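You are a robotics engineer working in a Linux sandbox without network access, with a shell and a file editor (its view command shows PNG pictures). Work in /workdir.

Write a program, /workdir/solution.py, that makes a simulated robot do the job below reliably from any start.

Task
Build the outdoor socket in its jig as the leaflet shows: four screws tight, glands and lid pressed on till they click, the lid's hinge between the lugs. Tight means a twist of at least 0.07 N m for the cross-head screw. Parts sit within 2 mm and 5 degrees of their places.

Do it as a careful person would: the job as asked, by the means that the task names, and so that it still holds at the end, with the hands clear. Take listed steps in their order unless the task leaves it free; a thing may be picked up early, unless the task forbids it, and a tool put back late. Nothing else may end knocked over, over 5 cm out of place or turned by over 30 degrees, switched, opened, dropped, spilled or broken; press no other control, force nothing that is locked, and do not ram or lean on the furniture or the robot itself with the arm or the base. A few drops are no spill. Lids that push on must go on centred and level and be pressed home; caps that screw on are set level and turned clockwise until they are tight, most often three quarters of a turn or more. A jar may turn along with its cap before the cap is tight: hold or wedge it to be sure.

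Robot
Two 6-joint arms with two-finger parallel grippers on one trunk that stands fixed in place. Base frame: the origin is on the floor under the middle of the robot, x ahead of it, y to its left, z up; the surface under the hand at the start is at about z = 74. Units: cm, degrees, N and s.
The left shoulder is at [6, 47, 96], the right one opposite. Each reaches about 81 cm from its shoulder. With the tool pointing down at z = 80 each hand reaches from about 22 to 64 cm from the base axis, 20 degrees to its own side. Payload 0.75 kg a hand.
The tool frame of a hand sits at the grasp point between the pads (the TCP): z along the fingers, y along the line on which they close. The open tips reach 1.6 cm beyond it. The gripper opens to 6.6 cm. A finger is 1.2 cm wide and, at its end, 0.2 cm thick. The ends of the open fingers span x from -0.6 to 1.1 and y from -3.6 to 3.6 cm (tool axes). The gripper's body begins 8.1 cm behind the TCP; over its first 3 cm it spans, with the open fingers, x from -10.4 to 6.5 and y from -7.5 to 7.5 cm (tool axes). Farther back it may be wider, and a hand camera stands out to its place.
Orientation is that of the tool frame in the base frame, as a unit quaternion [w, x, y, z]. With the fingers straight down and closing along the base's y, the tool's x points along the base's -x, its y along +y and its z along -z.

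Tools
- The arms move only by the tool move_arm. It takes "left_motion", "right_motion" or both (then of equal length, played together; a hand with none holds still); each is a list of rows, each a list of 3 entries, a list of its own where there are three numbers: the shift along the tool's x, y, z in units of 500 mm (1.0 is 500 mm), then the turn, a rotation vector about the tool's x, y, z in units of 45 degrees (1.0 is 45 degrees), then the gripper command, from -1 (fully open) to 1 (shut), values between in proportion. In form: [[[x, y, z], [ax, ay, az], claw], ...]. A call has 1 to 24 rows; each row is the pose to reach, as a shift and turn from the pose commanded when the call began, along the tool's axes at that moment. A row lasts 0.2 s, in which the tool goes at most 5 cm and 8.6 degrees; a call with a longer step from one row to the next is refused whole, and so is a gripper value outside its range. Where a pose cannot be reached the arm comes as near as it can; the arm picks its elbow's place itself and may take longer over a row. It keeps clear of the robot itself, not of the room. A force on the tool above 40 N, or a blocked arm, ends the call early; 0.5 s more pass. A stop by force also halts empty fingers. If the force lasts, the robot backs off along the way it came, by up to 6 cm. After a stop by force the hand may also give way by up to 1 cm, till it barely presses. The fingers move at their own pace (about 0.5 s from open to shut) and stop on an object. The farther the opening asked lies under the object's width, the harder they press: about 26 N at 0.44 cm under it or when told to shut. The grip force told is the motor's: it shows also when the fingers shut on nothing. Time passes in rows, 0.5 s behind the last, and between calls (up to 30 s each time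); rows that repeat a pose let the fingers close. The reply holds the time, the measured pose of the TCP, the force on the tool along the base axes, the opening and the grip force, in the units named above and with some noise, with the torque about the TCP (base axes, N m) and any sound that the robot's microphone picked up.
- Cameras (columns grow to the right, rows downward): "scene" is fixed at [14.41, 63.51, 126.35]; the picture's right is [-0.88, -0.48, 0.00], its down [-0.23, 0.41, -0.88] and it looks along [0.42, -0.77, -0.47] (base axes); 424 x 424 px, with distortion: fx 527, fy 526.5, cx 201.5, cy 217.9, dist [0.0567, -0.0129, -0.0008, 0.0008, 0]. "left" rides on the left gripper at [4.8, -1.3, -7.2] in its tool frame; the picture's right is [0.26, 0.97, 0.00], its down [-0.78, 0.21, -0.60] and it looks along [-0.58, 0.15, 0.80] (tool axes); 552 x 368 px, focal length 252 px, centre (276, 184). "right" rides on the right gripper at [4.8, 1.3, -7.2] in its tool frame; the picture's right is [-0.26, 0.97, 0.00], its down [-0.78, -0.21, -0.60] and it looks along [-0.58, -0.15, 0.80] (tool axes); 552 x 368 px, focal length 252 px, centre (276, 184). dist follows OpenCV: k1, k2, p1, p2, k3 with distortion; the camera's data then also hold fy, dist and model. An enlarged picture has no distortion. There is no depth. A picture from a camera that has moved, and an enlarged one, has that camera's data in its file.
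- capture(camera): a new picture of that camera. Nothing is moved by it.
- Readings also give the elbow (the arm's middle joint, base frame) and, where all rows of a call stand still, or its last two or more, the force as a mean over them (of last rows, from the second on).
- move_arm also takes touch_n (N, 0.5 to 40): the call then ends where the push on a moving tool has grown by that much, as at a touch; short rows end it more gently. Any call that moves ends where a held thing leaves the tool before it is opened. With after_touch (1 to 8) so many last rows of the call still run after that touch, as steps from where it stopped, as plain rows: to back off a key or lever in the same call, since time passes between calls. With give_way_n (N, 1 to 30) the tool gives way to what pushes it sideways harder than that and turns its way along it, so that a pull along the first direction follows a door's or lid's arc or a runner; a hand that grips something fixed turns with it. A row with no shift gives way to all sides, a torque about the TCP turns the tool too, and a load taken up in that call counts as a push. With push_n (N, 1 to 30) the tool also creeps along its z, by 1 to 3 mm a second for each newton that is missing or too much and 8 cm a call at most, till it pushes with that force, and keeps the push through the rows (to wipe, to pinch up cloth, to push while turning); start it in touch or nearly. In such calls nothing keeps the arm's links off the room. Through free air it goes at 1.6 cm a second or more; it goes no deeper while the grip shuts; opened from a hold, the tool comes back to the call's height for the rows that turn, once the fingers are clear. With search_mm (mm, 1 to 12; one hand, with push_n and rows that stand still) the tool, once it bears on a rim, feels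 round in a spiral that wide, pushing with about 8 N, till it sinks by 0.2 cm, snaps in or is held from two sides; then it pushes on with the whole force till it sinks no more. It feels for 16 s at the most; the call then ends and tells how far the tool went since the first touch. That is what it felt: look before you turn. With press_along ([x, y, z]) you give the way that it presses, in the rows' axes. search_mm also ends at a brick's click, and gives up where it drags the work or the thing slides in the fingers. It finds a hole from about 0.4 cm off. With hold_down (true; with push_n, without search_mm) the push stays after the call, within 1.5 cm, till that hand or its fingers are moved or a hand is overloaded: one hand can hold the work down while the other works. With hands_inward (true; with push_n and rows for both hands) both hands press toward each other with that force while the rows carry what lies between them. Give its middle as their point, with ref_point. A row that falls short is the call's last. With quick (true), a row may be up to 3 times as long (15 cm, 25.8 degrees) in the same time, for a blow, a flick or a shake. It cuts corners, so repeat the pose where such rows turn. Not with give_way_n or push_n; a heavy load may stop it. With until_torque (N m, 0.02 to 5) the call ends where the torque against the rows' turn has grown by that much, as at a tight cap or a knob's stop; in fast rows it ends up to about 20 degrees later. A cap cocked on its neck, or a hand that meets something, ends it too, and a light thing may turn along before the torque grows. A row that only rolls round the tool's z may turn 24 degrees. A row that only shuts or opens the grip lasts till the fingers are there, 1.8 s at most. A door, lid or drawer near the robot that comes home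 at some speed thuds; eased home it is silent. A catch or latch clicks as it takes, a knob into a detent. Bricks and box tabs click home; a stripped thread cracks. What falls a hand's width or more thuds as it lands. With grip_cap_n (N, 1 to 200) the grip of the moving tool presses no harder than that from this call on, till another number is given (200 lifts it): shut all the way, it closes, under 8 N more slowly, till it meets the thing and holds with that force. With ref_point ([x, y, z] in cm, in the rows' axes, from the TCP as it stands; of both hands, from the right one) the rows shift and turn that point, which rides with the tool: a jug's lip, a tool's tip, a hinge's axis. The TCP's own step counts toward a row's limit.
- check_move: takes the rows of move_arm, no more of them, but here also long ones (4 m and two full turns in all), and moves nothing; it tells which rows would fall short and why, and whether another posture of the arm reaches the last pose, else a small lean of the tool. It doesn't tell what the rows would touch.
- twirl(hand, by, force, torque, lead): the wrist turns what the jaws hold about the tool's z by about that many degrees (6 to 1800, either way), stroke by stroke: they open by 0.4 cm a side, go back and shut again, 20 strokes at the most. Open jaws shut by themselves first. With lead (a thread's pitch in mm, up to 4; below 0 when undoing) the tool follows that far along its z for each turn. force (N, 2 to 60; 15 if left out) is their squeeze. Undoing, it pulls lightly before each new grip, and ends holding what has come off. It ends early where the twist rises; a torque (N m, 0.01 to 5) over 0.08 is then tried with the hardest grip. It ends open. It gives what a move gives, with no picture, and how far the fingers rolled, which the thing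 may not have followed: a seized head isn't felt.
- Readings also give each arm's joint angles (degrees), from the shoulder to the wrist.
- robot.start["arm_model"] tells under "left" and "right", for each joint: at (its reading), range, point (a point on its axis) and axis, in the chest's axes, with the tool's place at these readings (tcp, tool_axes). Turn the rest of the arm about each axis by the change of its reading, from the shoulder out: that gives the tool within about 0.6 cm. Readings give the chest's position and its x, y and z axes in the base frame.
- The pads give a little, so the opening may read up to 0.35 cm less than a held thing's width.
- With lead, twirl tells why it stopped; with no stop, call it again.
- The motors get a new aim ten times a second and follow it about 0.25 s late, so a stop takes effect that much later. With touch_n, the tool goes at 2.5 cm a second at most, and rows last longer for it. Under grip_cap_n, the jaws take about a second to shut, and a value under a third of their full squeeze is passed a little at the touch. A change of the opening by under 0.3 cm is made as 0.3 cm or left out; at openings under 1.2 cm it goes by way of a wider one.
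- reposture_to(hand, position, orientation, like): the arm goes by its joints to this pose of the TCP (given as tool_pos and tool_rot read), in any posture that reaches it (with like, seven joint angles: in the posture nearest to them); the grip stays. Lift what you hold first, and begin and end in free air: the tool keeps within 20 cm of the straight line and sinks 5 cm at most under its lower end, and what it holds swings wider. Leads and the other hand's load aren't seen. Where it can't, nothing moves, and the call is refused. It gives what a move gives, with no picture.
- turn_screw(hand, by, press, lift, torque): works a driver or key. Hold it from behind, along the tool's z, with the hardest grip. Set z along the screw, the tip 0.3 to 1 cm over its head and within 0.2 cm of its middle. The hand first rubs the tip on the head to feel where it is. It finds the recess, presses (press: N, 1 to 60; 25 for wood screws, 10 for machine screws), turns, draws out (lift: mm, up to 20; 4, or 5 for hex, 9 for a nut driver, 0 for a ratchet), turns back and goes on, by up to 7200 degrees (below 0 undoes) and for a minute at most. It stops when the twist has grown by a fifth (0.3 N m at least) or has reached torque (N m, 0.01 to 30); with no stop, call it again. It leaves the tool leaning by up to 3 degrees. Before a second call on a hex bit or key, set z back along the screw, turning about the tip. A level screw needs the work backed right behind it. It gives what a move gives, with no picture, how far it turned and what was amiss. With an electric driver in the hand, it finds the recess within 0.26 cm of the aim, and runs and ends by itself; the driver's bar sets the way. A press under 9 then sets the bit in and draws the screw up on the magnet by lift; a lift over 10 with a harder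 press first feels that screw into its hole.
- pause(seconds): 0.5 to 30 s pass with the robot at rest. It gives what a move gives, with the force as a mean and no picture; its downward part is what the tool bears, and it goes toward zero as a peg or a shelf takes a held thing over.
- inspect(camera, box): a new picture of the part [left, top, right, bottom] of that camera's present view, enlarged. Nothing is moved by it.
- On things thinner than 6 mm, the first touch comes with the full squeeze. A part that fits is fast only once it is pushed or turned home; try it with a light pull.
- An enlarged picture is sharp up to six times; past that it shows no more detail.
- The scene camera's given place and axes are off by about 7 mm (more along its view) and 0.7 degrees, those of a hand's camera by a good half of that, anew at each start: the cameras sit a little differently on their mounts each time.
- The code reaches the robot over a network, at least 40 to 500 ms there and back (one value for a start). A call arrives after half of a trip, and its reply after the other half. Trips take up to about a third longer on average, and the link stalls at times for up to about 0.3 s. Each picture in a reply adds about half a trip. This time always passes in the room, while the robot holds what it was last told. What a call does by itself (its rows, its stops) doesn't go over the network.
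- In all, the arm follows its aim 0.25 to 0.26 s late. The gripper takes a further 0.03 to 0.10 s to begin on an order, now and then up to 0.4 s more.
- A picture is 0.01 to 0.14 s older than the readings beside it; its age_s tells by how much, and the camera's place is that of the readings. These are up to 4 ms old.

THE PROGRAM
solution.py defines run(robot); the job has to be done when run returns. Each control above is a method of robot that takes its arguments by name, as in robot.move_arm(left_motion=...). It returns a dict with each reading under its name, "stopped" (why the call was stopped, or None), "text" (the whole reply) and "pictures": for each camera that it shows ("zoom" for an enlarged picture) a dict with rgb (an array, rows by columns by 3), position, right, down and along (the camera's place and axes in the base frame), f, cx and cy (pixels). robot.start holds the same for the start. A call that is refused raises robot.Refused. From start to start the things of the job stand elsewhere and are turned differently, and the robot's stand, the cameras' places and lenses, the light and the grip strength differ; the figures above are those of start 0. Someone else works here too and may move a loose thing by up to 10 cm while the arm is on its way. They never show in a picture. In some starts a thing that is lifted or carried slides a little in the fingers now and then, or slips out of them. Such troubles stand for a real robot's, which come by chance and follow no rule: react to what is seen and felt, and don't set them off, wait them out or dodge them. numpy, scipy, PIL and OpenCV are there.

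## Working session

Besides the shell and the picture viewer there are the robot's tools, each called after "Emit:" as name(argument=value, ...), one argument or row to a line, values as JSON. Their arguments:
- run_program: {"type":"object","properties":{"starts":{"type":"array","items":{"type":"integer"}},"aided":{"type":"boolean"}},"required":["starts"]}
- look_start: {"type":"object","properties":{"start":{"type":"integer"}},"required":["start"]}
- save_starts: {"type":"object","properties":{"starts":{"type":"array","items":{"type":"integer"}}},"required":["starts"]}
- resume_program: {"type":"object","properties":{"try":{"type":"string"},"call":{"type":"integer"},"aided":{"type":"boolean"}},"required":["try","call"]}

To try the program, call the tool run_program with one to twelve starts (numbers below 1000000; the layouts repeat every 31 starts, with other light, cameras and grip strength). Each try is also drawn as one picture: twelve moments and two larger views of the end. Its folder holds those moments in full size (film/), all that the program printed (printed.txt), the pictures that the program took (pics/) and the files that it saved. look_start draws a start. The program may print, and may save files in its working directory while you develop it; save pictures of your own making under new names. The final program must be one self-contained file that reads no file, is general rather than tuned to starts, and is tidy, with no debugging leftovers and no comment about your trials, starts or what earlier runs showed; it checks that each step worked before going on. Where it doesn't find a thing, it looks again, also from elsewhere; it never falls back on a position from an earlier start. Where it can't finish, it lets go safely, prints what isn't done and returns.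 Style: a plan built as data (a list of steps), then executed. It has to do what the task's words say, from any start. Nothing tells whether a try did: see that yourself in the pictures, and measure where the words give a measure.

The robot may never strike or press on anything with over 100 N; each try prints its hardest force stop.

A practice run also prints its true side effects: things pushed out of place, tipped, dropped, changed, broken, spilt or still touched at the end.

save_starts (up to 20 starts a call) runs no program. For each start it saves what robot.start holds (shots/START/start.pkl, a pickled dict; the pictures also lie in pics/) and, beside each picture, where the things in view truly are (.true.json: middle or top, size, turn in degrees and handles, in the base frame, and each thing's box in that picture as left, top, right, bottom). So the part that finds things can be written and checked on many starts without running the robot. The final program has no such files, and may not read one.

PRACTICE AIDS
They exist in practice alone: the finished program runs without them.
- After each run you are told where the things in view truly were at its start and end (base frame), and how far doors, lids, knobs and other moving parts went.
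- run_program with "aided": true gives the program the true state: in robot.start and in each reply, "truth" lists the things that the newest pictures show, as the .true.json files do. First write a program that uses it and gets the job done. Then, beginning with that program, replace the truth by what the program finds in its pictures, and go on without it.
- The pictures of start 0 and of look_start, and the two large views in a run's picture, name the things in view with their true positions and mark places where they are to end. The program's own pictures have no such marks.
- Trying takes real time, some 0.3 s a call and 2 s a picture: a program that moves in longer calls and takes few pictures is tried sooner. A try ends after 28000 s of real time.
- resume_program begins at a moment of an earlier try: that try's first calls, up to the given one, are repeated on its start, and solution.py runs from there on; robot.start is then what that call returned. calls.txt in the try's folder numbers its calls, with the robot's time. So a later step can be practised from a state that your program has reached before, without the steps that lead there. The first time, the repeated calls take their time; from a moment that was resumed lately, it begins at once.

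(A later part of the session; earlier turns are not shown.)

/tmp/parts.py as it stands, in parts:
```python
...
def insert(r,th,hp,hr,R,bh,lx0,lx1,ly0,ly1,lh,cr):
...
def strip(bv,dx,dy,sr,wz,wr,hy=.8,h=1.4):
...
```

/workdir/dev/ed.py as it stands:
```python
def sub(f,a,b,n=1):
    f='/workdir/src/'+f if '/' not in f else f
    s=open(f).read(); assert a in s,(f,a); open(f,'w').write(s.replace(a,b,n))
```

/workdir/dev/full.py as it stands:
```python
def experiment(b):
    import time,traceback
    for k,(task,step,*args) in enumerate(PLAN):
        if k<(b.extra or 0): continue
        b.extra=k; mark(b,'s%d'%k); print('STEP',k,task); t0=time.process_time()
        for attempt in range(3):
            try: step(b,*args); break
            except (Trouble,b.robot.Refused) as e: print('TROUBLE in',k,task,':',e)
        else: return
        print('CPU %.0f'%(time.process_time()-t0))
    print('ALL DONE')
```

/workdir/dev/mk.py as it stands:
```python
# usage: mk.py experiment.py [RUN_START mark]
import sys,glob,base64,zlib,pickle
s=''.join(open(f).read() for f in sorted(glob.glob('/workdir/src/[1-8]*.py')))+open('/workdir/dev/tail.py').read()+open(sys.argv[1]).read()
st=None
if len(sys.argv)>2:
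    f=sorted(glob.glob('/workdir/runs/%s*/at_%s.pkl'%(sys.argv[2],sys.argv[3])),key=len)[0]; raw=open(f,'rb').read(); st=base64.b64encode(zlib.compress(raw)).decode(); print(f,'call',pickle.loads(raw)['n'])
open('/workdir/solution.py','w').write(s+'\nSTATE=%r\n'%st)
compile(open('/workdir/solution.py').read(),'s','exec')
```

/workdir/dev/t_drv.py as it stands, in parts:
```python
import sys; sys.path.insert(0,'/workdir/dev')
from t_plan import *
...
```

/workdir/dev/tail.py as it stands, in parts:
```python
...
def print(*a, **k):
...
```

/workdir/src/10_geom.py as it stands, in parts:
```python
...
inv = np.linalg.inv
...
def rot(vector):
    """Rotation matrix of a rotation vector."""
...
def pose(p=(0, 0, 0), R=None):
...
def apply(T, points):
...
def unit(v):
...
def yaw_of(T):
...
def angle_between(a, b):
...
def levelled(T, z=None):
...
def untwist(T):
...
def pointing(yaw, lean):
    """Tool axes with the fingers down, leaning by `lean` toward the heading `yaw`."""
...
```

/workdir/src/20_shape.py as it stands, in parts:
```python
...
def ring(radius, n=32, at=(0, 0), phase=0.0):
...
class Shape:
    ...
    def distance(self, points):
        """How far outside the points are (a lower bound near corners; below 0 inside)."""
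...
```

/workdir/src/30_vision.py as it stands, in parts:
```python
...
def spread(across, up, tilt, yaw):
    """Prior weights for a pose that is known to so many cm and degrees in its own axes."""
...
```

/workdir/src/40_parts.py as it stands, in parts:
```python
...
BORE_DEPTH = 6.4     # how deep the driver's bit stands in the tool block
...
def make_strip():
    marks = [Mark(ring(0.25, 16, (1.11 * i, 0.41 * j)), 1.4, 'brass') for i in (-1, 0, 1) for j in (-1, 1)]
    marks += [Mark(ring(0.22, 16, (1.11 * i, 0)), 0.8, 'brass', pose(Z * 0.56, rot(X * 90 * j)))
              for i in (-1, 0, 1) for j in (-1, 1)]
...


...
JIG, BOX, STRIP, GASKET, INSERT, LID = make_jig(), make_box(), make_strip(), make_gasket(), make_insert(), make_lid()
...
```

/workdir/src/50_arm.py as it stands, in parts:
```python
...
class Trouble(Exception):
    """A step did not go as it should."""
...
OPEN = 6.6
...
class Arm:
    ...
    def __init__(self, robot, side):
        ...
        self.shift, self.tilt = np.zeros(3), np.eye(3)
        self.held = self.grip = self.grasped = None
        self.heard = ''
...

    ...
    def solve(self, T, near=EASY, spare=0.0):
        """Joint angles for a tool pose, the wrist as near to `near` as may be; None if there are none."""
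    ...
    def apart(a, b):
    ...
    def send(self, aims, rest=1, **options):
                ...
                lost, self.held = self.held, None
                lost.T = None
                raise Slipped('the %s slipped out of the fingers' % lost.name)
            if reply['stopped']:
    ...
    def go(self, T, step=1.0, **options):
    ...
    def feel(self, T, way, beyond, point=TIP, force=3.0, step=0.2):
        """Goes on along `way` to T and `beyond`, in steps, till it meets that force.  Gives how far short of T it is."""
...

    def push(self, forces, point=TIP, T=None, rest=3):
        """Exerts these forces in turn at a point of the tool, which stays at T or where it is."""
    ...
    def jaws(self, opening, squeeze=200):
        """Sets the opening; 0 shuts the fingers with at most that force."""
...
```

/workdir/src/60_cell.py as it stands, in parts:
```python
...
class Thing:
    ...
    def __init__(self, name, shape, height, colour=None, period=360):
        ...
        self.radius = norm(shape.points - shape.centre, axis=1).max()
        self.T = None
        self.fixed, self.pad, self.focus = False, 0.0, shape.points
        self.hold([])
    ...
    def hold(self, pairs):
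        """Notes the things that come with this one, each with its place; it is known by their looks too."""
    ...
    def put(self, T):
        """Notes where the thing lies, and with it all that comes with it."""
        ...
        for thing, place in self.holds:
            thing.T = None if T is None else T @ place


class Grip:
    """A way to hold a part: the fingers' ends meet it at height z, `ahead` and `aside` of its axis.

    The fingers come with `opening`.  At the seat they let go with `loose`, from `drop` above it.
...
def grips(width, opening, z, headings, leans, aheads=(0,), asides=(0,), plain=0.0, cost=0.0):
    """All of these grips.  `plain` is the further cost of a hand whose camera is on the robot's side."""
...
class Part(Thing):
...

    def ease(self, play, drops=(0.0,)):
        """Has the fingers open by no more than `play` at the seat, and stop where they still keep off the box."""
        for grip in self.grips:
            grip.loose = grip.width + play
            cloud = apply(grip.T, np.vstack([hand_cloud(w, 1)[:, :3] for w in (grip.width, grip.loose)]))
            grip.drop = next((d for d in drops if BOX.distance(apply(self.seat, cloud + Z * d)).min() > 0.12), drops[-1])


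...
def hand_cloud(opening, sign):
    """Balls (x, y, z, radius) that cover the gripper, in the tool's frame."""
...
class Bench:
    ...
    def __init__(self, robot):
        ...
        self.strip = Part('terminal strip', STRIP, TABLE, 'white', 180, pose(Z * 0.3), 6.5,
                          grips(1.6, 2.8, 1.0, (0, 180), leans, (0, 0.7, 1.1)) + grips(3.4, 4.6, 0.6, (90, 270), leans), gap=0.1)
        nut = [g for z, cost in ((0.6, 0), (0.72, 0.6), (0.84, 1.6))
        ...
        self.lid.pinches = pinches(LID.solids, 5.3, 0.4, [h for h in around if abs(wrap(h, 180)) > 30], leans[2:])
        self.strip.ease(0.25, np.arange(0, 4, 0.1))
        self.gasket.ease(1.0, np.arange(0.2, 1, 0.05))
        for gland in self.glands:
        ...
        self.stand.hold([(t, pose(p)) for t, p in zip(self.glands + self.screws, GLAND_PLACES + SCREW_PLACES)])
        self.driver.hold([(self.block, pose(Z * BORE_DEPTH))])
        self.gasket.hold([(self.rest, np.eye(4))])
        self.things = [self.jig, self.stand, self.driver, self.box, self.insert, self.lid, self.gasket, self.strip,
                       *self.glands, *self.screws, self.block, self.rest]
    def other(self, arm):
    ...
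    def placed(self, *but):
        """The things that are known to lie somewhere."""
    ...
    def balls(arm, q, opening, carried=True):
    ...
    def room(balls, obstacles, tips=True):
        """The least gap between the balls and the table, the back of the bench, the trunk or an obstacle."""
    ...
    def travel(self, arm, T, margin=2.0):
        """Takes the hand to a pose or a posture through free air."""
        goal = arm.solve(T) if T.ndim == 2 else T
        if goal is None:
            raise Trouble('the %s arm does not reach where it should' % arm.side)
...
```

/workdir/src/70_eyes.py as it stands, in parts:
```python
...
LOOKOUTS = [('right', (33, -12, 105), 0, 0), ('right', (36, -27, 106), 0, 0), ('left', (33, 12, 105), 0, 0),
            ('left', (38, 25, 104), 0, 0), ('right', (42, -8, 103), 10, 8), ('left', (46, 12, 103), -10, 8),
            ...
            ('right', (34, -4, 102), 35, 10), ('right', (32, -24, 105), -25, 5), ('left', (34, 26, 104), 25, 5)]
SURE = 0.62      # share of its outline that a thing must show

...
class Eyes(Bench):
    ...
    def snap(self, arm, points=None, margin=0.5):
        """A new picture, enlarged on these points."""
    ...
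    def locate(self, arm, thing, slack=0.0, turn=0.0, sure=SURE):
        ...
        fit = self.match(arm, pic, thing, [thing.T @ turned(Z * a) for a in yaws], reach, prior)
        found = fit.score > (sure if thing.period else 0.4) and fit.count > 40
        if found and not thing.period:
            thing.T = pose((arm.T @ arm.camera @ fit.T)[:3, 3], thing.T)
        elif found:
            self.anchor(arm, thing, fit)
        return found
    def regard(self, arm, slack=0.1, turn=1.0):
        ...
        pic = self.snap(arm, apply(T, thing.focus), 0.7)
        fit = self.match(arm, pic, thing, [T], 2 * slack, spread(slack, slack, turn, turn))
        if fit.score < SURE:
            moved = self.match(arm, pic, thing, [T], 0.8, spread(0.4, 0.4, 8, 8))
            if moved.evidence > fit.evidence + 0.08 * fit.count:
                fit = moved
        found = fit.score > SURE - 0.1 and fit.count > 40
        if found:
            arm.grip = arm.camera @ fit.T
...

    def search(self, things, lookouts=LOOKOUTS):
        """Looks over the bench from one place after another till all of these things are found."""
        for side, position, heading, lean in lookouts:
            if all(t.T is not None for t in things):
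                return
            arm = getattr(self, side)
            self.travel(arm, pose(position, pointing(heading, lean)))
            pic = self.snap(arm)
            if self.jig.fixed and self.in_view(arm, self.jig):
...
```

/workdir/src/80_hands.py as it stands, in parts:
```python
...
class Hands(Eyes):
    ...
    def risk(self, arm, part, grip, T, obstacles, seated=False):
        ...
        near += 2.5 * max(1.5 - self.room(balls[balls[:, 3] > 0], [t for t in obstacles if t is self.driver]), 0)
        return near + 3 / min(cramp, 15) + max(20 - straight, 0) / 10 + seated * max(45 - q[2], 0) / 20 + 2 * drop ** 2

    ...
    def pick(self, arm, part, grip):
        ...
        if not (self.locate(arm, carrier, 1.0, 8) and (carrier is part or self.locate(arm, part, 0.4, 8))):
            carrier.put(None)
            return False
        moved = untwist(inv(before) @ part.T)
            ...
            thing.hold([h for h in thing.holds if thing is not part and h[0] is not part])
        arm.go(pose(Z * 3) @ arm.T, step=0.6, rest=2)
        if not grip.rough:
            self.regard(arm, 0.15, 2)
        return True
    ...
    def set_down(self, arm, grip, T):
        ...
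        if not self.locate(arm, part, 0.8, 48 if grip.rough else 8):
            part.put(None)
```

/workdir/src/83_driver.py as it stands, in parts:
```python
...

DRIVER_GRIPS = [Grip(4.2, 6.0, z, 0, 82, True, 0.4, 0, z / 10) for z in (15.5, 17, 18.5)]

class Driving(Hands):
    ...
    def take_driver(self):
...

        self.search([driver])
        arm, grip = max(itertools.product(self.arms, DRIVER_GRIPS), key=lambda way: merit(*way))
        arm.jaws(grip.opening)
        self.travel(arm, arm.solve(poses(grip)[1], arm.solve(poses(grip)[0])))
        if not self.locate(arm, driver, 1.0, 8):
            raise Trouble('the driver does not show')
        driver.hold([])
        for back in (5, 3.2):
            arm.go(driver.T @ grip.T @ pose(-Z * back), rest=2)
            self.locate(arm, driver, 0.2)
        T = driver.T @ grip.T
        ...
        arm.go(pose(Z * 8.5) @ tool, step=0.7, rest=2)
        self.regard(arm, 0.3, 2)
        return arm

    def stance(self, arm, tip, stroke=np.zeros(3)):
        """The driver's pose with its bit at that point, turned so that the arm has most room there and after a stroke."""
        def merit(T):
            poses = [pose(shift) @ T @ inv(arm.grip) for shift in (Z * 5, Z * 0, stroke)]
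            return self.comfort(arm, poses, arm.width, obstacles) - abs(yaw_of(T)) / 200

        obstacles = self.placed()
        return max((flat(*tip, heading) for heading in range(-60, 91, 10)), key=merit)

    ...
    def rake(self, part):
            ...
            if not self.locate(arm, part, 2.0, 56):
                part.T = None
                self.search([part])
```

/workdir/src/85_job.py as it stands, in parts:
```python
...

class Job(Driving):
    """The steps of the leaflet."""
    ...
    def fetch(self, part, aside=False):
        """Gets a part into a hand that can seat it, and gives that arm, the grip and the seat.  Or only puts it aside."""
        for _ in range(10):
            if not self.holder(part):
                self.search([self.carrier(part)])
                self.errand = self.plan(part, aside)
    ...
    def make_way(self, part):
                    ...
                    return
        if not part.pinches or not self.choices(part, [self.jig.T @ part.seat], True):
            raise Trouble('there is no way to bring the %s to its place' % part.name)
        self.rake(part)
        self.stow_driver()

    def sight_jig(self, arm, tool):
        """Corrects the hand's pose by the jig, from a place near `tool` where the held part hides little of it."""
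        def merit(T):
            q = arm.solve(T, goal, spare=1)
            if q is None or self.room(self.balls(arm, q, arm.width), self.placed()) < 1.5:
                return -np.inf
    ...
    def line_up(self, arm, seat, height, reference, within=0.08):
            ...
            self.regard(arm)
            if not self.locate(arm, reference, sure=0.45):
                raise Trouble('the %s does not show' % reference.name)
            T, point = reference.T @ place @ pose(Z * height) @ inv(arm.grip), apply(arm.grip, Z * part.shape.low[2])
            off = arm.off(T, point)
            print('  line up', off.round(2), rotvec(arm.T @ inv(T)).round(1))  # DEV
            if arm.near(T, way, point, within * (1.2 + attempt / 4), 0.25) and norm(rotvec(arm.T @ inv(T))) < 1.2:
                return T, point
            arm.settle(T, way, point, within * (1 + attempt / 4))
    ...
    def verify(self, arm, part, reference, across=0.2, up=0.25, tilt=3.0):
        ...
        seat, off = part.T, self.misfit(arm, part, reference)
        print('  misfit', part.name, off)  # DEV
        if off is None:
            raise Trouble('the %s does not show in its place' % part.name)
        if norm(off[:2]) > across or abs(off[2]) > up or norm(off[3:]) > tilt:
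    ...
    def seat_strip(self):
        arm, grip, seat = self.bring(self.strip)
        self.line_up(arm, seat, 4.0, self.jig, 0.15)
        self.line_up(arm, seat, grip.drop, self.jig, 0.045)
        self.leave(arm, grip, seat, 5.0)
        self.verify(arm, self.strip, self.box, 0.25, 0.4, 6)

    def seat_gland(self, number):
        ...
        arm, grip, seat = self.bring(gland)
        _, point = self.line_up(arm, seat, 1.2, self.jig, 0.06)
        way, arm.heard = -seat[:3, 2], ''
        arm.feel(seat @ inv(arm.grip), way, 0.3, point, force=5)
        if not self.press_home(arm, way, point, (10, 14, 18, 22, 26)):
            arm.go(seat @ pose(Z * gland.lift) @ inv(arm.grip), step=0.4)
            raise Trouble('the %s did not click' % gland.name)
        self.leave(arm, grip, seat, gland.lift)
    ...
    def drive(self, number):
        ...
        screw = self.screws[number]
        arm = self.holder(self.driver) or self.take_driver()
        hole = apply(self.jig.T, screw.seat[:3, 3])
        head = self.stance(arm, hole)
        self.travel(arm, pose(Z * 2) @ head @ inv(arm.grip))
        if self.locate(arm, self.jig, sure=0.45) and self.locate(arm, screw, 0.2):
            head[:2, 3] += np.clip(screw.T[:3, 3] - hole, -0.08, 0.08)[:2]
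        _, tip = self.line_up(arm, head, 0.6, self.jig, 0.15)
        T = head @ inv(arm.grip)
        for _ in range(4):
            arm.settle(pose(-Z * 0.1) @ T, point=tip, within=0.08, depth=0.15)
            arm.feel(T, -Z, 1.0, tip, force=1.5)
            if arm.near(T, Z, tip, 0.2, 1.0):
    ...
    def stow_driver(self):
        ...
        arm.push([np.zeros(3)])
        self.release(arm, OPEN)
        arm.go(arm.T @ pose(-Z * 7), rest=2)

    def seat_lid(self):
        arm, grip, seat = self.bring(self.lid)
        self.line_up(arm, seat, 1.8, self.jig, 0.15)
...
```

```bash
cd /workdir && export OMP_NUM_THREADS=1 OPENBLAS_NUM_THREADS=1 && cat > /tmp/ed2.py <<'E'
import sys; sys.path.insert(0,'/workdir/dev')
from ed import sub
sub('40_parts.py',"ring(0.25, 16, (1.11 * i, 0.41 * j)), 1.4, 'brass')","ring(0.244, 16, (1.1 * i, 0.4 * j)), 1.43, 'brass')")
sub('40_parts.py',"ring(0.22, 16, (1.11 * i, 0)), 0.8, 'brass', pose(Z * 0.56,","ring(0.22, 16, (1.1 * i, 0)), 0.81, 'brass', pose(Z * 0.6,")
# ---- arm
sub('50_arm.py',"""                lost.T = None
""","""                lost.T = self.T @ self.grip
                lost.lose()
""")
sub('50_arm.py',"""    def push(self,""","""    def wriggle(self, T, way, point, strokes, depth):
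        \"\"\"Bears on toward T, beyond what the tool touches, to one side after another.  Tells whether it got to `depth` of T.\"\"\"
        for stroke in strokes:
            self.go(pose(stroke) @ T, learn=0, rest=2)
            print('   wriggle', np.round(stroke, 2), self.off(T, point).round(2), self.force.round(1))  # DEV
            if -self.off(T, point) @ way < depth:
                return True
        return False

    def push(self,""")
sub('50_arm.py',"self.held = self.grip = self.grasped = None","self.held = self.grip = self.grasped = self.lifted = None")
# ---- things
sub('60_cell.py',"""        self.T = None
        self.fixed,""","""        self.T = self.last_seen = None
        self.fixed,""")
sub('60_cell.py',"""            thing.T = None if T is None else T @ place
""","""            thing.T = None if T is None else T @ place

    def lose(self):
        self.last_seen = np.r_[self.T[:2, 3], self.height]
        self.put(None)
""")
sub('60_cell.py','''    def ease(self, play, drops=(0.0,)):
        """Has the fingers open by no more than `play` at the seat, and stop where they still keep off the box."""
        for grip in self.grips:
            grip.loose = grip.width + play
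            cloud = apply(grip.T, np.vstack([hand_cloud(w, 1)[:, :3] for w in (grip.width, grip.loose)]))
            grip.drop = next((d for d in drops if BOX.distance(apply(self.seat, cloud + Z * d)).min() > 0.12), drops[-1])
''','''    def ease(self, play, drops=(0.0,), gap=0.12):
        """Has the fingers open by no more than `play` at the seat, and stop where they are still `gap` off the box."""
        for grip in self.grips:
            grip.loose = grip.width + play
            cloud = apply(grip.T, np.vstack([hand_cloud(w, 1)[:, :3] for w in (grip.width, grip.loose)]))
            grip.drop = next((d for d in drops if BOX.distance(apply(self.seat, cloud + Z * d)).min() > gap), drops[-1])
''')
sub('60_cell.py',"""grips(1.6, 2.8, 1.0, (0, 180), leans, (0, 0.7, 1.1)) + grips(3.4, 4.6, 0.6, (90, 270), leans), gap=0.1)""",
"""grips(1.5, 2.8, 1.1, (0, 180), leans + (12, 18, 25), (0, 0.7, 1.1, 1.25), plain=0.3) +
                          grips(3.4, 4.6, 0.6, (90, 270), leans), gap=0.0)""")
sub('60_cell.py',"""        self.strip.ease(0.25, np.arange(0, 4, 0.1))
""","""        self.strip.ease(0, np.arange(0, 4, 0.05), 0.02)
""")
sub('60_cell.py',"""        self.driver.hold([(self.block, pose(Z * BORE_DEPTH))])
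""","""        self.driver.hold([(self.block, pose(Z * BORE_DEPTH))])
        self.bore.holds = [(self.block, np.eye(4))]
""")
sub('60_cell.py',"""        goal = arm.solve(T) if T.ndim == 2 else T
""","""        goal = arm.solve(T) if np.ndim(T) == 2 else T
""")
# ---- eyes
sub('70_eyes.py',"""SURE = 0.62 ""","""STARES = [(23, True), (35, True), (10, True), (0, False), (15, False), (30, False)]    # the hand's lean, and its being flipped
SURE = 0.62 """)
sub('70_eyes.py',"""        found = fit.score > (sure if thing.period else 0.4) and fit.count > 40
        if found and not thing.period:
            thing.T = pose((arm.T @ arm.camera @ fit.T)[:3, 3], thing.T)
        elif found:
""","""        found = fit.score > (sure if thing.period else 0.4) and fit.count > (40 if thing.period else 20)
        if found and not thing.period:
            eye = arm.T @ arm.camera
            sight = eye[:3, :3] @ fit.T[:3, 3]
            thing.put(pose(eye[:3, 3] + sight * (thing.T - eye)[2, 3] / sight[2], thing.T))
        elif found:
""")
sub('70_eyes.py',"""        fit = self.match(arm, pic, thing, [T], 2 * slack, spread(slack, slack, turn, turn))
        if fit.score < SURE:
            moved = self.match(arm, pic, thing, [T], 0.8, spread(0.4, 0.4, 8, 8))
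            if moved.evidence > fit.evidence + 0.08 * fit.count:
                fit = moved
        found = fit.score > SURE - 0.1 and fit.count > 40
""","""        fit = self.match(arm, pic, thing, [T], 2 * slack, spread(slack, slack, turn, turn))
        if fit.score < SURE + 0.05:
            moved = self.match(arm, pic, thing, [T], 0.8, spread(0.4, 0.4, 8, 8))
            if moved.evidence > fit.evidence + 0.08 * fit.count:
                fit = moved
        found = fit.score > SURE and fit.count > 40
""")
sub('70_eyes.py','''    def search(self, things, lookouts=LOOKOUTS):
        """Looks over the bench from one place after another till all of these things are found."""
        for side, position, heading, lean in lookouts:
            if all(t.T is not None for t in things):
                return
            arm = getattr(self, side)
            self.travel(arm, pose(position, pointing(heading, lean)))
''','''    def viewpoints(self, point, distance):
        """Arms with postures from which their cameras look down on a point from different sides, the steepest first."""
        found, best = [], []
        for arm, (lean, flipped), heading in itertools.product(self.arms, STARES, range(-60, 91, 30)):
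            R = pointing(heading * arm.sign, lean) @ rot(Z * 180 * flipped)
            sight = R @ arm.camera[:3, :3] @ unit(np.array([0, -0.25, 1]))
            q = arm.solve(pose(point - distance * sight - R @ arm.camera[:3, 3], R), spare=5)
            if q is not None and not arm.held and self.room(self.balls(arm, q, OPEN), self.placed()) > 2.5:
                found.append((angle_between(sight, -Z) + 0.1 * arm.apart(q, arm.q), sight, arm, q))
        for view in sorted(found, key=lambda f: f[0]):
            if all(angle_between(view[1], other[1]) > 20 for other in best):
                best.append(view)
        return [view[2:] for view in best[:2]]

    def search(self, things):
        """Looks over the bench from one place after another, first where they were last, till all of these things are found."""
        lost = [t for t in things if t.T is None]
        views = [view for t in lost if t.last_seen is not None for view in self.viewpoints(t.last_seen, 26)]
        views += [(getattr(self, side), pose(position, pointing(heading, lean))) for side, position, heading, lean in LOOKOUTS]
        for arm, place in views:
            if all(t.T is not None for t in things):
                return
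            if not arm.held and arm.claw > -1:
                arm.jaws(OPEN)
            self.travel(arm, place)
''')
# ---- hands
sub('80_hands.py',"            carrier.put(None)\n","            carrier.lose()\n")
sub('80_hands.py',"            part.put(None)\n","            part.lose()\n")
sub('80_hands.py',"""        arm.go(pose(Z * 3) @ arm.T, step=0.6, rest=2)
        if not grip.rough:""","""        arm.go(pose(Z * 3) @ arm.T, step=0.6, rest=2)
        arm.lifted = arm.q
        if not grip.rough:""")
sub('80_hands.py',"+ 2 * drop ** 2","+ 8 * drop ** 2")
sub('83_driver.py',"""                part.T = None
""","""                part.lose()
""")
sub('83_driver.py',"""[Grip(4.2, 6.0, z, 0, 82, True, 0.4, 0, z / 10) for z in (15.5, 17, 18.5)]""",
"""[Grip(4.2, 6.0, z, heading, 82, True, 0.4, 0, z / 10 + abs(heading) / 5)
                for z in (15.5, 17, 18.5) for heading in (0, -4, 4, -8, 8, -12, 12)]""")
sub('83_driver.py',"""        self.search([driver])
        arm, grip = max(itertools.product(self.arms, DRIVER_GRIPS), key=lambda way: merit(*way))
        arm.jaws(grip.opening)
        self.travel(arm, arm.solve(poses(grip)[1], arm.solve(poses(grip)[0])))
        if not self.locate(arm, driver, 1.0, 8):
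            raise Trouble('the driver does not show')
        driver.hold([])
""","""        self.search([driver])
        arm, grip = max(itertools.product(self.arms, DRIVER_GRIPS), key=lambda way: merit(*way))
        arm.jaws(grip.opening)
        self.travel(arm, poses(grip)[1])
        if not self.locate(arm, driver, 1.0, 8):
            driver.lose()
            raise Trouble('the driver is not where it was')
        grip = max(DRIVER_GRIPS, key=lambda grip: merit(arm, grip))
        driver.hold([])
""")
sub('83_driver.py',"""        self.regard(arm, 0.3, 2)
""","""        self.regard(arm, 0.3, 5)
""")
sub('83_driver.py','''    def stance(self, arm, tip, stroke=np.zeros(3)):''','''    def stance(self, arm, tip, stroke=np.zeros(3), headings=range(-60, 91, 10)):''')
sub('83_driver.py','''- abs(yaw_of(T)) / 200''','''- abs(yaw_of(T) - np.median(headings)) / 200''')
sub('83_driver.py','''for heading in range(-60, 91, 10)), key=merit)''','''for heading in headings), key=merit)''')
sub('83_driver.py','''range(-60, 91, 10)''','''range(-80, 81, 10)''')
# ---- job
sub('85_job.py','''        for _ in range(10):
            if not self.holder(part):
''','''        self.stow_driver()
        if self.holder(part):
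            self.travel(self.holder(part), self.holder(part).lifted)
            self.regard(self.holder(part), 0.3, 4)
        for _ in range(10):
            if not self.holder(part):
''')
sub('85_job.py','''        if not part.pinches or not self.choices''','''        if not part.pinches or part.T[2, 3] > part.height + 0.5 or not self.choices''')
sub('85_job.py','''        if not self.locate(arm, reference, sure=0.45):
            return None
        pic = self.snap(arm, apply(part.T, part.shape.points), 1.0)
        prior = spread(0.3, 0.3, 4, 4) if part.period else spread(0.3, 0.02, 4, 4)
        fit = self.match(arm, pic, part, [part.T], 0.6, prior)
        return untwist(inv(part.T) @ arm.T @ arm.camera @ fit.T) if fit.score > 0.45 else None
''','''        if not self.locate(arm, reference, sure=0.45):
            return None
        pic = self.snap(arm, apply(part.T, part.shape.points), 1.0)
        prior = spread(0.3, 0.3, 4, 4) if part.period else spread(0.3, 0.02, 4, 4)
        fit = self.match(arm, pic, part, [part.T] * 2, 0.6, prior)
        return untwist(inv(part.T) @ arm.T @ arm.camera @ fit.T) if fit.score > 0.55 and fit.count > 60 else None
''')
sub('85_job.py','''        print('  misfit', part.name, off)  # DEV
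        if off is None:
''','''        for arm, q in self.viewpoints(part.middle, 18) if off is None else ():
            self.travel(arm, q)
            off = self.misfit(arm, part, self.jig)
            if off is not None:
                break
        print('  misfit', part.name, off)  # DEV
        if off is None:
''')
sub('85_job.py','''        arm, grip, seat = self.bring(self.strip)
        self.line_up(arm, seat, 4.0, self.jig, 0.15)
        self.line_up(arm, seat, grip.drop, self.jig, 0.045)
        self.leave(arm, grip, seat, 5.0)
        self.verify(arm, self.strip, self.box, 0.25, 0.4, 6)
''','''        """Lets the end in the fingers find the pocket, and draws the other end over it."""
        arm, grip, seat = self.bring(self.strip)
        self.line_up(arm, seat, 4.0, self.jig, 0.15)
        T, point = self.line_up(arm, pose(-X * 0.12) @ seat, 0.8, self.jig, 0.06)
        low = pose(Z * (grip.drop - 0.9)) @ T
        arm.wriggle(low, -Z, apply(arm.grip, Z), np.outer((0, 0.2, -0.2, 0.35, -0.35, 0), Y), 0.22)
        arm.wriggle(pose(Y * arm.off(low)[1]) @ low, -Z, point, [X * 0.3], 0)
        self.regard(arm)  # DEV
        self.locate(arm, self.jig, sure=0.45)  # DEV
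        print('  held at', untwist(inv(seat) @ arm.T @ arm.grip))  # DEV
        grip.loose = arm.width + 0.32
        self.leave(arm, grip, seat, 5.0)
        self.verify(arm, self.strip, self.box, 0.2, 0.3, 5)
''')
sub('85_job.py','''        _, point = self.line_up(arm, seat, 1.2, self.jig, 0.06)
        way, arm.heard = -seat[:3, 2], ''
        arm.feel(seat @ inv(arm.grip), way, 0.3, point, force=5)
        if not self.press_home(arm, way, point, (10, 14, 18, 22, 26)):
''','''        _, point = self.line_up(arm, seat, 1.2, self.jig, 0.06)
        T, way, arm.heard = seat @ inv(arm.grip), -seat[:3, 2], ''
        inside = (arm.feel(T, way, 0.3, point, force=4) < 0.6 or
                  arm.wriggle(pose(-way * 0.4) @ T, way, point, SEEKING @ seat[:3, :2].T, 0.2))
        if not (inside and self.press_home(arm, way, point, (10, 14, 18, 22, 26))):
''')
sub('85_job.py','''class Job(Driving):''','''SEEKING = np.vstack([[0, 0], ring(0.18, 5)[[0, 2, 4, 1, 3]], ring(0.35, 7)[[0, 3, 6, 2, 5, 1, 4]]])    # strokes across a hole


class Job(Driving):''')
sub('85_job.py','''        arm = self.holder(self.driver)
        arm.shift, arm.tilt = self.at_block[0].copy(), self.at_block[1]
        self.bore.T = self.block.T
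        self.travel(arm, pose(Z * 2.5) @ self.bore.T @ inv(arm.grip))
        if not self.locate(arm, self.bore, 1.2):
            raise Trouble('the hole in the tool block does not show')
        above, tip = self.line_up(arm, self.bore.T, 0.8, self.bore, 0.12)
        self.block.T = self.bore.T
''','''        arm = self.holder(self.driver)
        if not arm:
            return
        arm.shift, arm.tilt = self.at_block[0].copy(), self.at_block[1]
        self.bore.T = self.block.T
        mouth = self.stance(arm, self.bore.T[:3, 3], -Z * BORE_DEPTH, yaw_of(self.block.T) + np.arange(-15, 16, 3))
        self.travel(arm, pose(Z * 2.5) @ mouth @ inv(arm.grip))
        if not self.locate(arm, self.bore, 1.2):
            raise Trouble('the hole in the tool block does not show')
        above, tip = self.line_up(arm, pose(self.bore.T[:3, 3], mouth), 0.8, self.bore, 0.12)
''')
sub('85_job.py','''        self.release(arm, OPEN)
        arm.go(arm.T @ pose(-Z * 7), rest=2)
''','''        self.release(arm, OPEN)
        self.driver.T = pose(self.bore.T[:3, 3] - Z * BORE_DEPTH, levelled(self.driver.T))
        self.driver.hold([(self.block, inv(self.driver.T) @ self.block.T)])
        arm.go(arm.T @ pose(-Z * 7), rest=2)
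''')
E
python3 /tmp/ed2.py && ONLY=strip python3 dev/t_plan.py 21 3 25 28 9 11 1 && python3 dev/t_drv.py | cut -c1-60 | sed -n '8p;30p'
```

```text
21 termin [0.3] | l L0F z0.60 d2.4 ->(29 3) z[ 0.  0. -1.] r0.3 1s [0.3] | r L15F z1.10 d0.1 ->(50 -5) z[ 0.3  0.  -1. ] r2.1 1s
 3 termin [0.7] | r L15F z1.10 d0.1 ->(55 -10) z[ 0.3 -0.  -1. ] r2.2 1s
25 termin [0.4] | l L0F z1.10 d0.0 ->(29 3) z[ 0.  0. -1.] r0.3 1s [0.3] | r L25n z1.10 d0.4 ->(55 -5) z[ 0.4  0.  -0.9] r4.7 1s
28 termin [0.3] | l L0F z1.10 d0.0 ->(35 0) z[ 0.  0. -1.] r0.3 1s [0.3] | r L25n z1.10 d0.4 ->(55 -5) z[ 0.4  0.  -0.9] r4.8 1s
 9 termin [0.3] | l L0F z1.10 d0.0 ->(35 0) z[ 0.  0. -1.] r0.3 1s [0.3] | r L0F z1.10 d0.0 ->(50 -15) z[ 0.  0. -1.] r1.3 1s
11 termin [0.3] | l L0F z0.60 d2.4 ->(29 3) z[ 0.  0. -1.] r0.3 1s [0.3] | r L8F z1.10 d0.0 ->(50 -10) z[ 0.1 -0.  -1. ] r1.5 1s
 1 termin [0.3] | l L0F z1.10 d0.0 ->(29 3) z[ 0.  0. -1.] r0.3 1s [0.3] | r L15F z1.10 d0.1 ->(50 -5) z[ 0.3 -0.  -1. ] r2.1 1s
 7 drv [ 60. -25.] yaw   22 jig (50.4, -5) | 0/82 -9.0 | 0/7
29 drv [ 60. -26.] yaw   20 jig (50.4, -5) | 0/82 -9.0 | 0/7
```

```bash
cd /workdir && export OMP_NUM_THREADS=1 OPENBLAS_NUM_THREADS=1 && cat > /tmp/ed3.py <<'E'
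import sys; sys.path.insert(0,'/workdir/dev')
from ed import sub
sub('85_job.py',"low = pose(Z * (grip.drop - 0.9)) @ T","low = pose(-Z * 0.8) @ T")
E
python3 /tmp/ed3.py && python3 dev/mk.py dev/full.py
```

```text
(no output)
```

Emit:
run_program(
  starts=[21,25,7,29,1,26],
  aided=true,
)

```text
start 21: the program ran to its end; ended at 1840 s after 1059 calls; force stops 0; side effects: none; picture: runs/051_start21/film.png
truly, at the start (base frame, cm): large socket box middle [31.8, -1.4, 76.5], turned 115.0 degrees; terminal strip middle [32.6, 13.7, 74.7], turned 153.0 degrees; large gasket middle [46.1, 27.3, 75.4], turned -121.0 degrees; large socket insert middle [48.7, 7.6, 76.2], turned -157.0 degrees; large cable gland middle [35.5, -18.9, 75.5], turned 114.0 degrees; large cable gland middle [38.4, -25.5, 75.5], turned 114.0 degrees; cross-head screw middle [30.9, -19.0, 75.2], turned 114.0 degrees; cross-head screw middle [32.4, -22.3, 75.2], turned 114.0 degrees; cross-head screw middle [33.9, -25.6, 75.2], turned 114.0 degrees; cross-head screw middle [35.3, -28.9, 75.2], turned 114.0 degrees; large socket lid middle [49.8, 16.6, 74.6], turned 2.0 degrees; gasket rest middle [46.1, 27.3, 74.6], turned -121.0 degrees; electric cross screwdriver middle [58.4, -20.4, 89.9], turned -87.0 degrees; screw stand middle [35.2, -23.1, 74.6], turned -66.0 degrees; way bar (green end pushed in: it drives in; red: o middle [57.9, -20.4, 84.8], slid to 0.5 (shut -0.5, open 0.5); cross screwdriver middle [58.9, -28.7, 84.1], turned -87.0 degrees
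truly, at the end (base frame, cm): large socket box middle [50.4, -5.0, 77.9], turned 90.0 degrees; terminal strip middle [50.4, -5.0, 76.4], turned 0.0 degrees; large gasket middle [50.4, -5.0, 80.5], turned -90.0 degrees; large socket insert middle [50.5, -5.0, 79.9], turned -90.0 degrees; large cable gland middle [50.4, -1.7, 77.3], turned 180.0 degrees; large cable gland middle [50.4, -8.3, 77.3], turned 0.0 degrees; cross-head screw middle [52.7, -2.7, 80.4], turned -42.0 degrees; cross-head screw middle [52.7, -7.3, 80.4], turned -108.0 degrees; cross-head screw middle [48.1, -2.7, 80.4], turned 173.0 degrees; cross-head screw middle [48.1, -7.3, 80.4], turned -147.0 degrees; large socket lid middle [50.4, -5.0, 81.6], turned -90.0 degrees; screw stand middle [35.1, -22.6, 74.6], turned -67.0 degrees; spring clip middle [45.4, 43.4, 77.7], turned -90.0 degrees; electric cross screwdriver middle [57.9, -20.6, 89.9], turned -87.0 degrees; gasket rest middle [46.0, 27.2, 74.6], turned -122.0 degrees; spring clip middle [45.4, 47.8, 77.7], turned -90.0 degrees
truly, parts that move: way bar (green end pushed in: it drives in; red: o slides from -5 (shut) to 5 (open) mm: 5 at the start, 5 to 5 on the way, 5 at the end; electric cross screwdriver shaft turns from 0 (shut) to 360 (open) degrees: -0 at the start, -9554.1 to 0.4 on the way, -9552.9 at the end
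TROUBLE in 8 stand screw 1 in its hole : the screw 1 cannot be lined up
TROUBLE in 8 stand screw 1 in its hole : the screw 1 cannot be lined up
ALL DONE

start 25: the program ran to its end; ended at 311 s after 196 calls; force stops 0; side effects: os strip is still touched; picture: runs/051_start25/film.png
truly, at the start (base frame, cm): large socket box middle [51.8, 8.9, 76.5], turned -174.0 degrees; terminal strip middle [60.3, 31.5, 74.7], turned 93.0 degrees; large gasket middle [44.5, 21.1, 75.4], turned -106.0 degrees; large socket insert middle [41.5, -3.8, 76.2], turned -93.0 degrees; large cable gland middle [49.1, -19.0, 75.5], turned 74.0 degrees; large cable gland middle [47.0, -26.0, 75.5], turned 74.0 degrees; cross-head screw middle [45.5, -16.1, 75.2], turned 74.0 degrees; cross-head screw middle [44.5, -19.6, 75.2], turned 74.0 degrees; cross-head screw middle [43.5, -23.0, 75.2], turned 74.0 degrees; cross-head screw middle [42.5, -26.5, 75.2], turned 74.0 degrees; large socket lid middle [63.4, 8.3, 74.6], turned 158.0 degrees; screw stand middle [46.1, -22.0, 74.6], turned -106.0 degrees; electric cross screwdriver middle [62.5, -26.0, 89.9], turned -91.0 degrees; way bar (green end pushed in: it drives in; red: o middle [62.0, -26.0, 84.8], slid to 0.5 (shut -0.5, open 0.5); cross screwdriver middle [62.5, -34.3, 84.1], turned -91.0 degrees; electric cross screwdriver shaft middle [62.6, -26.0, 79.5], turned to -0.0 degrees (shut 0.0, open 360.0)
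truly, at the end (base frame, cm): large socket box middle [55.3, -5.1, 77.9], turned -90.0 degrees; terminal strip middle [28.5, 2.4, 77.6], turned -90.0 degrees; large gasket middle [44.5, 21.1, 75.4], turned -106.0 degrees; large socket insert middle [41.5, -3.8, 76.2], turned -93.0 degrees; large cable gland middle [49.1, -19.0, 75.5], turned 74.0 degrees; large cable gland middle [47.0, -26.0, 75.5], turned 74.0 degrees; cross-head screw middle [44.5, -19.6, 75.2], turned 74.0 degrees; cross-head screw middle [43.5, -23.0, 75.2], turned 74.0 degrees; cross-head screw middle [42.5, -26.5, 75.2], turned 74.0 degrees; large socket lid middle [63.4, 8.3, 74.6], turned 158.0 degrees; gasket rest middle [44.5, 21.1, 74.6], turned -106.0 degrees; screw stand middle [46.1, -22.0, 74.6], turned -106.0 degrees; spring clip middle [50.4, 43.4, 77.7], turned -90.0 degrees; spring clip middle [50.4, 47.8, 77.7], turned -90.0 degrees; peg strip middle [50.4, 50.0, 75.1], turned -90.0 degrees; way bar (green end pushed in: it drives in; red: o middle [62.0, -26.0, 84.8], slid to 0.5 (shut -0.5, open 0.5)
truly, parts that move: way bar (green end pushed in: it drives in; red: o slides from -5 (shut) to 5 (open) mm: 5 at the start, 5 to 5 on the way, 5 at the end; electric cross screwdriver shaft turns from 0 (shut) to 360 (open) degrees: -0 at the start, -0 to -0 on the way, -0 at the end
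TROUBLE in 3 lay the terminal strip into its pocket : the jig does not show
TROUBLE in 3 lay the terminal strip into its pocket : the right arm cannot go straight to where it should
TROUBLE in 3 lay the terminal strip into its pocket : the right arm cannot go straight to where it should

start 7: the program ran to its end; ended at 311 s after 197 calls; force stops 0; side effects: none; picture: runs/051_start7/film.png
truly, at the start (base frame, cm): large socket box middle [46.7, 11.4, 76.5], turned -57.0 degrees; terminal strip middle [32.0, 15.6, 74.7], turned -89.0 degrees; large gasket middle [37.9, 23.6, 75.4], turned -89.0 degrees; large socket insert middle [58.7, -6.4, 76.3], turned 58.0 degrees; large cable gland middle [41.8, -17.9, 75.5], turned 60.0 degrees; large cable gland middle [38.2, -24.2, 75.5], turned 60.0 degrees; cross-head screw middle [39.1, -14.3, 75.2], turned 60.0 degrees; cross-head screw middle [37.3, -17.4, 75.2], turned 60.0 degrees; cross-head screw middle [35.5, -20.5, 75.2], turned 60.0 degrees; cross-head screw middle [33.6, -23.6, 75.2], turned 60.0 degrees; large socket lid middle [48.4, 24.6, 74.6], turned -127.0 degrees; screw stand middle [38.2, -20.1, 74.6], turned -120.0 degrees; electric cross screwdriver middle [59.7, -25.3, 89.9], turned -68.0 degrees; way bar (green end pushed in: it drives in; red: o middle [59.3, -25.5, 84.8], slid to 0.5 (shut -0.5, open 0.5); gasket rest middle [37.9, 23.6, 74.6], turned -89.0 degrees; electric cross screwdriver shaft middle [59.7, -25.3, 79.5], turned to -0.0 degrees (shut 0.0, open 360.0)
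truly, at the end (base frame, cm): large socket box middle [50.5, -4.9, 77.9], turned -90.0 degrees; terminal strip middle [50.8, -4.9, 76.7], turned -180.0 degrees; large gasket middle [37.9, 23.6, 75.4], turned -89.0 degrees; large socket insert middle [58.7, -6.4, 76.3], turned 58.0 degrees; large cable gland middle [41.8, -17.9, 75.5], turned 60.0 degrees; large cable gland middle [38.2, -24.2, 75.5], turned 60.0 degrees; cross-head screw middle [39.1, -14.3, 75.2], turned 60.0 degrees; cross-head screw middle [37.3, -17.4, 75.2], turned 60.0 degrees; large socket lid middle [48.4, 24.6, 74.6], turned -127.0 degrees; screw stand middle [38.2, -20.1, 74.6], turned -120.0 degrees; electric cross screwdriver middle [59.7, -25.3, 89.9], turned -68.0 degrees; tool block middle [61.4, -29.2, 77.5], turned -68.0 degrees; outdoor socket leaflet middle [77.8, 11.8, 87.3], turned -84.0 degrees; gasket rest middle [37.9, 23.6, 74.6], turned -89.0 degrees; spring clip middle [45.4, 43.4, 77.7], turned -90.0 degrees; spring clip middle [45.4, 47.8, 77.7], turned -90.0 degrees
truly, parts that move: way bar (green end pushed in: it drives in; red: o slides from -5 (shut) to 5 (open) mm: 5 at the start, 5 to 5 on the way, 5 at the end; electric cross screwdriver shaft turns from 0 (shut) to 360 (open) degrees: -0 at the start, -0 to -0 on the way, -0 at the end
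TROUBLE in 3 lay the terminal strip into its pocket : the terminal strip does not sit right
TROUBLE in 3 lay the terminal strip into its pocket : there is no way to bring the terminal strip to its place
TROUBLE in 3 lay the terminal strip into its pocket : there is no way to bring the terminal strip to its place

start 29: the program ran to its end; ended at 755 s after 491 calls; force stops 0; side effects: none; picture: runs/051_start29/film.png
truly, at the start (base frame, cm): large socket box middle [42.3, 18.9, 76.5], turned 1.0 degrees; terminal strip middle [60.9, -3.9, 74.7], turned -3.0 degrees; large gasket middle [54.2, 32.1, 75.4], turned -59.0 degrees; large socket insert middle [35.6, 4.5, 76.2], turned -38.0 degrees; large cable gland middle [41.2, -20.1, 75.5], turned 115.0 degrees; large cable gland middle [44.2, -26.7, 75.5], turned 115.0 degrees; cross-head screw middle [36.6, -20.2, 75.2], turned 115.0 degrees; cross-head screw middle [38.1, -23.5, 75.2], turned 115.0 degrees; cross-head screw middle [39.7, -26.8, 75.2], turned 115.0 degrees; cross-head screw middle [41.2, -30.0, 75.2], turned 115.0 degrees; large socket lid middle [62.0, 17.1, 74.6], turned -56.0 degrees; electric cross screwdriver middle [59.7, -25.7, 89.9], turned -70.0 degrees; screw stand middle [40.9, -24.3, 74.6], turned -65.0 degrees; way bar (green end pushed in: it drives in; red: o middle [59.2, -25.9, 84.8], slid to 0.5 (shut -0.5, open 0.5); gasket rest middle [54.2, 32.1, 74.6], turned -59.0 degrees; electric cross screwdriver shaft middle [59.7, -25.7, 79.5], turned to -0.0 degrees (shut 0.0, open 360.0)
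truly, at the end (base frame, cm): large socket box middle [50.3, -5.1, 77.9], turned 90.0 degrees; terminal strip middle [50.4, -5.1, 76.4], turned 0.0 degrees; large gasket middle [54.2, 32.1, 75.4], turned -59.0 degrees; large socket insert middle [35.6, 4.5, 76.2], turned -38.0 degrees; large cable gland middle [41.2, -20.1, 75.5], turned 115.0 degrees; large cable gland middle [56.9, -18.5, 75.2], turned 132.0 degrees; cross-head screw middle [36.6, -20.2, 75.2], turned 115.0 degrees; cross-head screw middle [38.1, -23.5, 75.2], turned 115.0 degrees; cross-head screw middle [39.7, -26.7, 75.2], turned 115.0 degrees; cross-head screw middle [41.2, -30.0, 75.2], turned 115.0 degrees; large socket lid middle [62.0, 17.1, 74.6], turned -56.0 degrees; electric cross screwdriver middle [59.4, -25.6, 89.9], turned -85.0 degrees; screw stand middle [40.9, -24.3, 74.6], turned -65.0 degrees; spring clip middle [45.4, 43.4, 77.7], turned -90.0 degrees; way bar (green end pushed in: it drives in; red: o middle [59.0, -25.7, 84.8], slid to 0.5 (shut -0.5, open 0.5); spring clip middle [45.4, 47.8, 77.7], turned -90.0 degrees
truly, parts that move: way bar (green end pushed in: it drives in; red: o slides from -5 (shut) to 5 (open) mm: 5 at the start, 5 to 5 on the way, 5 at the end; electric cross screwdriver shaft turns from 0 (shut) to 360 (open) degrees: -0 at the start, -1.6 to 0.2 on the way, -1.2 at the end
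TROUBLE in 3 lay the terminal strip into its pocket : the terminal strip slipped out of the fingers
TROUBLE in 4 press in the right gland : the right gland slipped out of the fingers
TROUBLE in 4 press in the right gland : could not find the right gland
TROUBLE in 4 press in the right gland : could not find the right gland

start 1: the program ran to its end; ended at 568 s after 349 calls; force stops 0; side effects: os gland0 is still touched; picture: runs/051_start1/film.png
truly, at the start (base frame, cm): large socket box middle [36.8, 33.6, 76.5], turned 61.0 degrees; terminal strip middle [36.1, 18.6, 74.7], turned -125.0 degrees; large gasket middle [44.0, 22.9, 75.4], turned -123.0 degrees; large socket insert middle [40.9, 9.6, 76.2], turned 102.0 degrees; large cable gland middle [43.3, -19.4, 75.5], turned 63.0 degrees; large cable gland middle [40.0, -25.7, 75.5], turned 63.0 degrees; cross-head screw middle [40.4, -15.8, 75.2], turned 63.0 degrees; cross-head screw middle [38.7, -19.0, 75.2], turned 63.0 degrees; cross-head screw middle [37.1, -22.2, 75.2], turned 63.0 degrees; cross-head screw middle [35.4, -25.4, 75.2], turned 63.0 degrees; large socket lid middle [57.5, 22.8, 74.6], turned 52.0 degrees; screw stand middle [39.8, -21.7, 74.6], turned -117.0 degrees; electric cross screwdriver middle [60.3, -21.0, 89.9], turned -93.0 degrees; way bar (green end pushed in: it drives in; red: o middle [59.9, -21.0, 84.8], slid to 0.5 (shut -0.5, open 0.5); cross screwdriver middle [60.0, -29.3, 84.1], turned -93.0 degrees; electric cross screwdriver shaft middle [60.4, -21.0, 79.5], turned to -0.0 degrees (shut 0.0, open 360.0)
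truly, at the end (base frame, cm): large socket box middle [50.5, -4.9, 77.9], turned -90.0 degrees; terminal strip middle [50.4, -4.9, 76.4], turned -179.0 degrees; large gasket middle [44.0, 22.9, 75.4], turned -123.0 degrees; large socket insert middle [40.9, 9.6, 76.2], turned 102.0 degrees; large cable gland middle [56.1, 4.6, 77.9], turned 9.0 degrees; large cable gland middle [50.5, -8.2, 77.3], turned 0.0 degrees; cross-head screw middle [40.5, -15.6, 75.2], turned 63.0 degrees; cross-head screw middle [38.8, -18.9, 75.2], turned 63.0 degrees; cross-head screw middle [37.2, -22.1, 75.2], turned 63.0 degrees; cross-head screw middle [35.6, -25.3, 75.2], turned 63.0 degrees; large socket lid middle [57.5, 22.8, 74.6], turned 52.0 degrees; gasket rest middle [44.0, 22.9, 74.6], turned -123.0 degrees; outdoor socket leaflet middle [81.1, 3.6, 87.3], turned -87.0 degrees; electric cross screwdriver shaft middle [60.4, -21.0, 79.5], turned to -0.0 degrees (shut 0.0, open 360.0); way bar (green end pushed in: it drives in; red: o middle [59.9, -21.0, 84.8], slid to 0.5 (shut -0.5, open 0.5); electric cross screwdriver middle [60.3, -21.0, 89.9], turned -93.0 degrees
truly, parts that move: way bar (green end pushed in: it drives in; red: o slides from -5 (shut) to 5 (open) mm: 5 at the start, 5 to 5 on the way, 5 at the end; electric cross screwdriver shaft turns from 0 (shut) to 360 (open) degrees: -0 at the start, -0 to -0 on the way, -0 at the end
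TROUBLE in 5 press in the left gland : the jig does not show
TROUBLE in 5 press in the left gland : the jig does not show
TROUBLE in 5 press in the left gland : the jig does not show

start 26: the program ran to its end; ended at 1646 s after 931 calls; force stops 0; side effects: os lid is still touched; picture: runs/051_start26/film.png
truly, at the start (base frame, cm): large socket box middle [38.6, 6.7, 76.5], turned -140.0 degrees; terminal strip middle [49.4, 5.5, 74.7], turned 113.0 degrees; large gasket middle [37.8, 28.8, 75.4], turned -76.0 degrees; large socket insert middle [41.8, -9.6, 76.2], turned 94.0 degrees; large cable gland middle [40.0, -22.8, 75.5], turned 121.0 degrees; large cable gland middle [43.8, -28.9, 75.5], turned 121.0 degrees; cross-head screw middle [35.5, -23.4, 75.2], turned 121.0 degrees; large socket lid middle [54.7, 20.7, 74.6], turned -95.0 degrees; electric cross screwdriver middle [59.9, -24.1, 89.9], turned -84.0 degrees; gasket rest middle [37.8, 28.8, 74.6], turned -76.0 degrees; screw stand middle [40.2, -27.0, 74.6], turned -59.0 degrees; way bar (green end pushed in: it drives in; red: o middle [59.4, -24.1, 84.8], slid to 0.5 (shut -0.5, open 0.5); cross screwdriver middle [60.9, -32.4, 84.1], turned -84.0 degrees; electric cross screwdriver shaft middle [60.0, -24.1, 79.5], turned to -0.0 degrees (shut 0.0, open 360.0); tool block middle [60.5, -28.3, 77.5], turned -84.0 degrees; spring clip middle [45.4, 43.4, 77.7], turned -90.0 degrees
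truly, at the end (base frame, cm): large socket box middle [50.4, -5.0, 77.9], turned -90.0 degrees; terminal strip middle [50.4, -5.0, 76.4], turned -180.0 degrees; large gasket middle [50.4, -5.0, 80.5], turned -179.0 degrees; large socket insert middle [50.5, -5.1, 79.9], turned -90.0 degrees; large cable gland middle [50.4, -1.8, 77.3], turned 0.0 degrees; large cable gland middle [50.4, -8.3, 77.3], turned 0.0 degrees; cross-head screw middle [52.7, -2.7, 80.4], turned -138.0 degrees; cross-head screw middle [52.7, -7.3, 80.4], turned -78.0 degrees; cross-head screw middle [48.1, -2.8, 80.4], turned -117.0 degrees; cross-head screw middle [48.1, -7.3, 80.4], turned -42.0 degrees; large socket lid middle [50.4, -5.2, 84.4], turned -90.0 degrees; electric cross screwdriver middle [59.2, -24.0, 89.9], turned -87.0 degrees; screw stand middle [40.8, -26.7, 74.6], turned -59.0 degrees; tool block middle [60.1, -28.4, 77.5], turned -82.0 degrees; outdoor socket leaflet middle [74.9, 14.6, 87.3], turned -84.0 degrees; gasket rest middle [37.8, 28.8, 74.6], turned -76.0 degrees
truly, parts that move: way bar (green end pushed in: it drives in; red: o slides from -5 (shut) to 5 (open) mm: 5 at the start, 5 to 5 on the way, 5 at the end; electric cross screwdriver shaft turns from 0 (shut) to 360 (open) degrees: -0 at the start, -9593.3 to 0.2 on the way, -9593.3 at the end
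TROUBLE in 4 press in the right gland : the right arm fell short of a pose
TROUBLE in 17 press the lid on : the lid did not click
TROUBLE in 17 press the lid on : the lid did not click
TROUBLE in 17 press the lid on : the lid did not click
```

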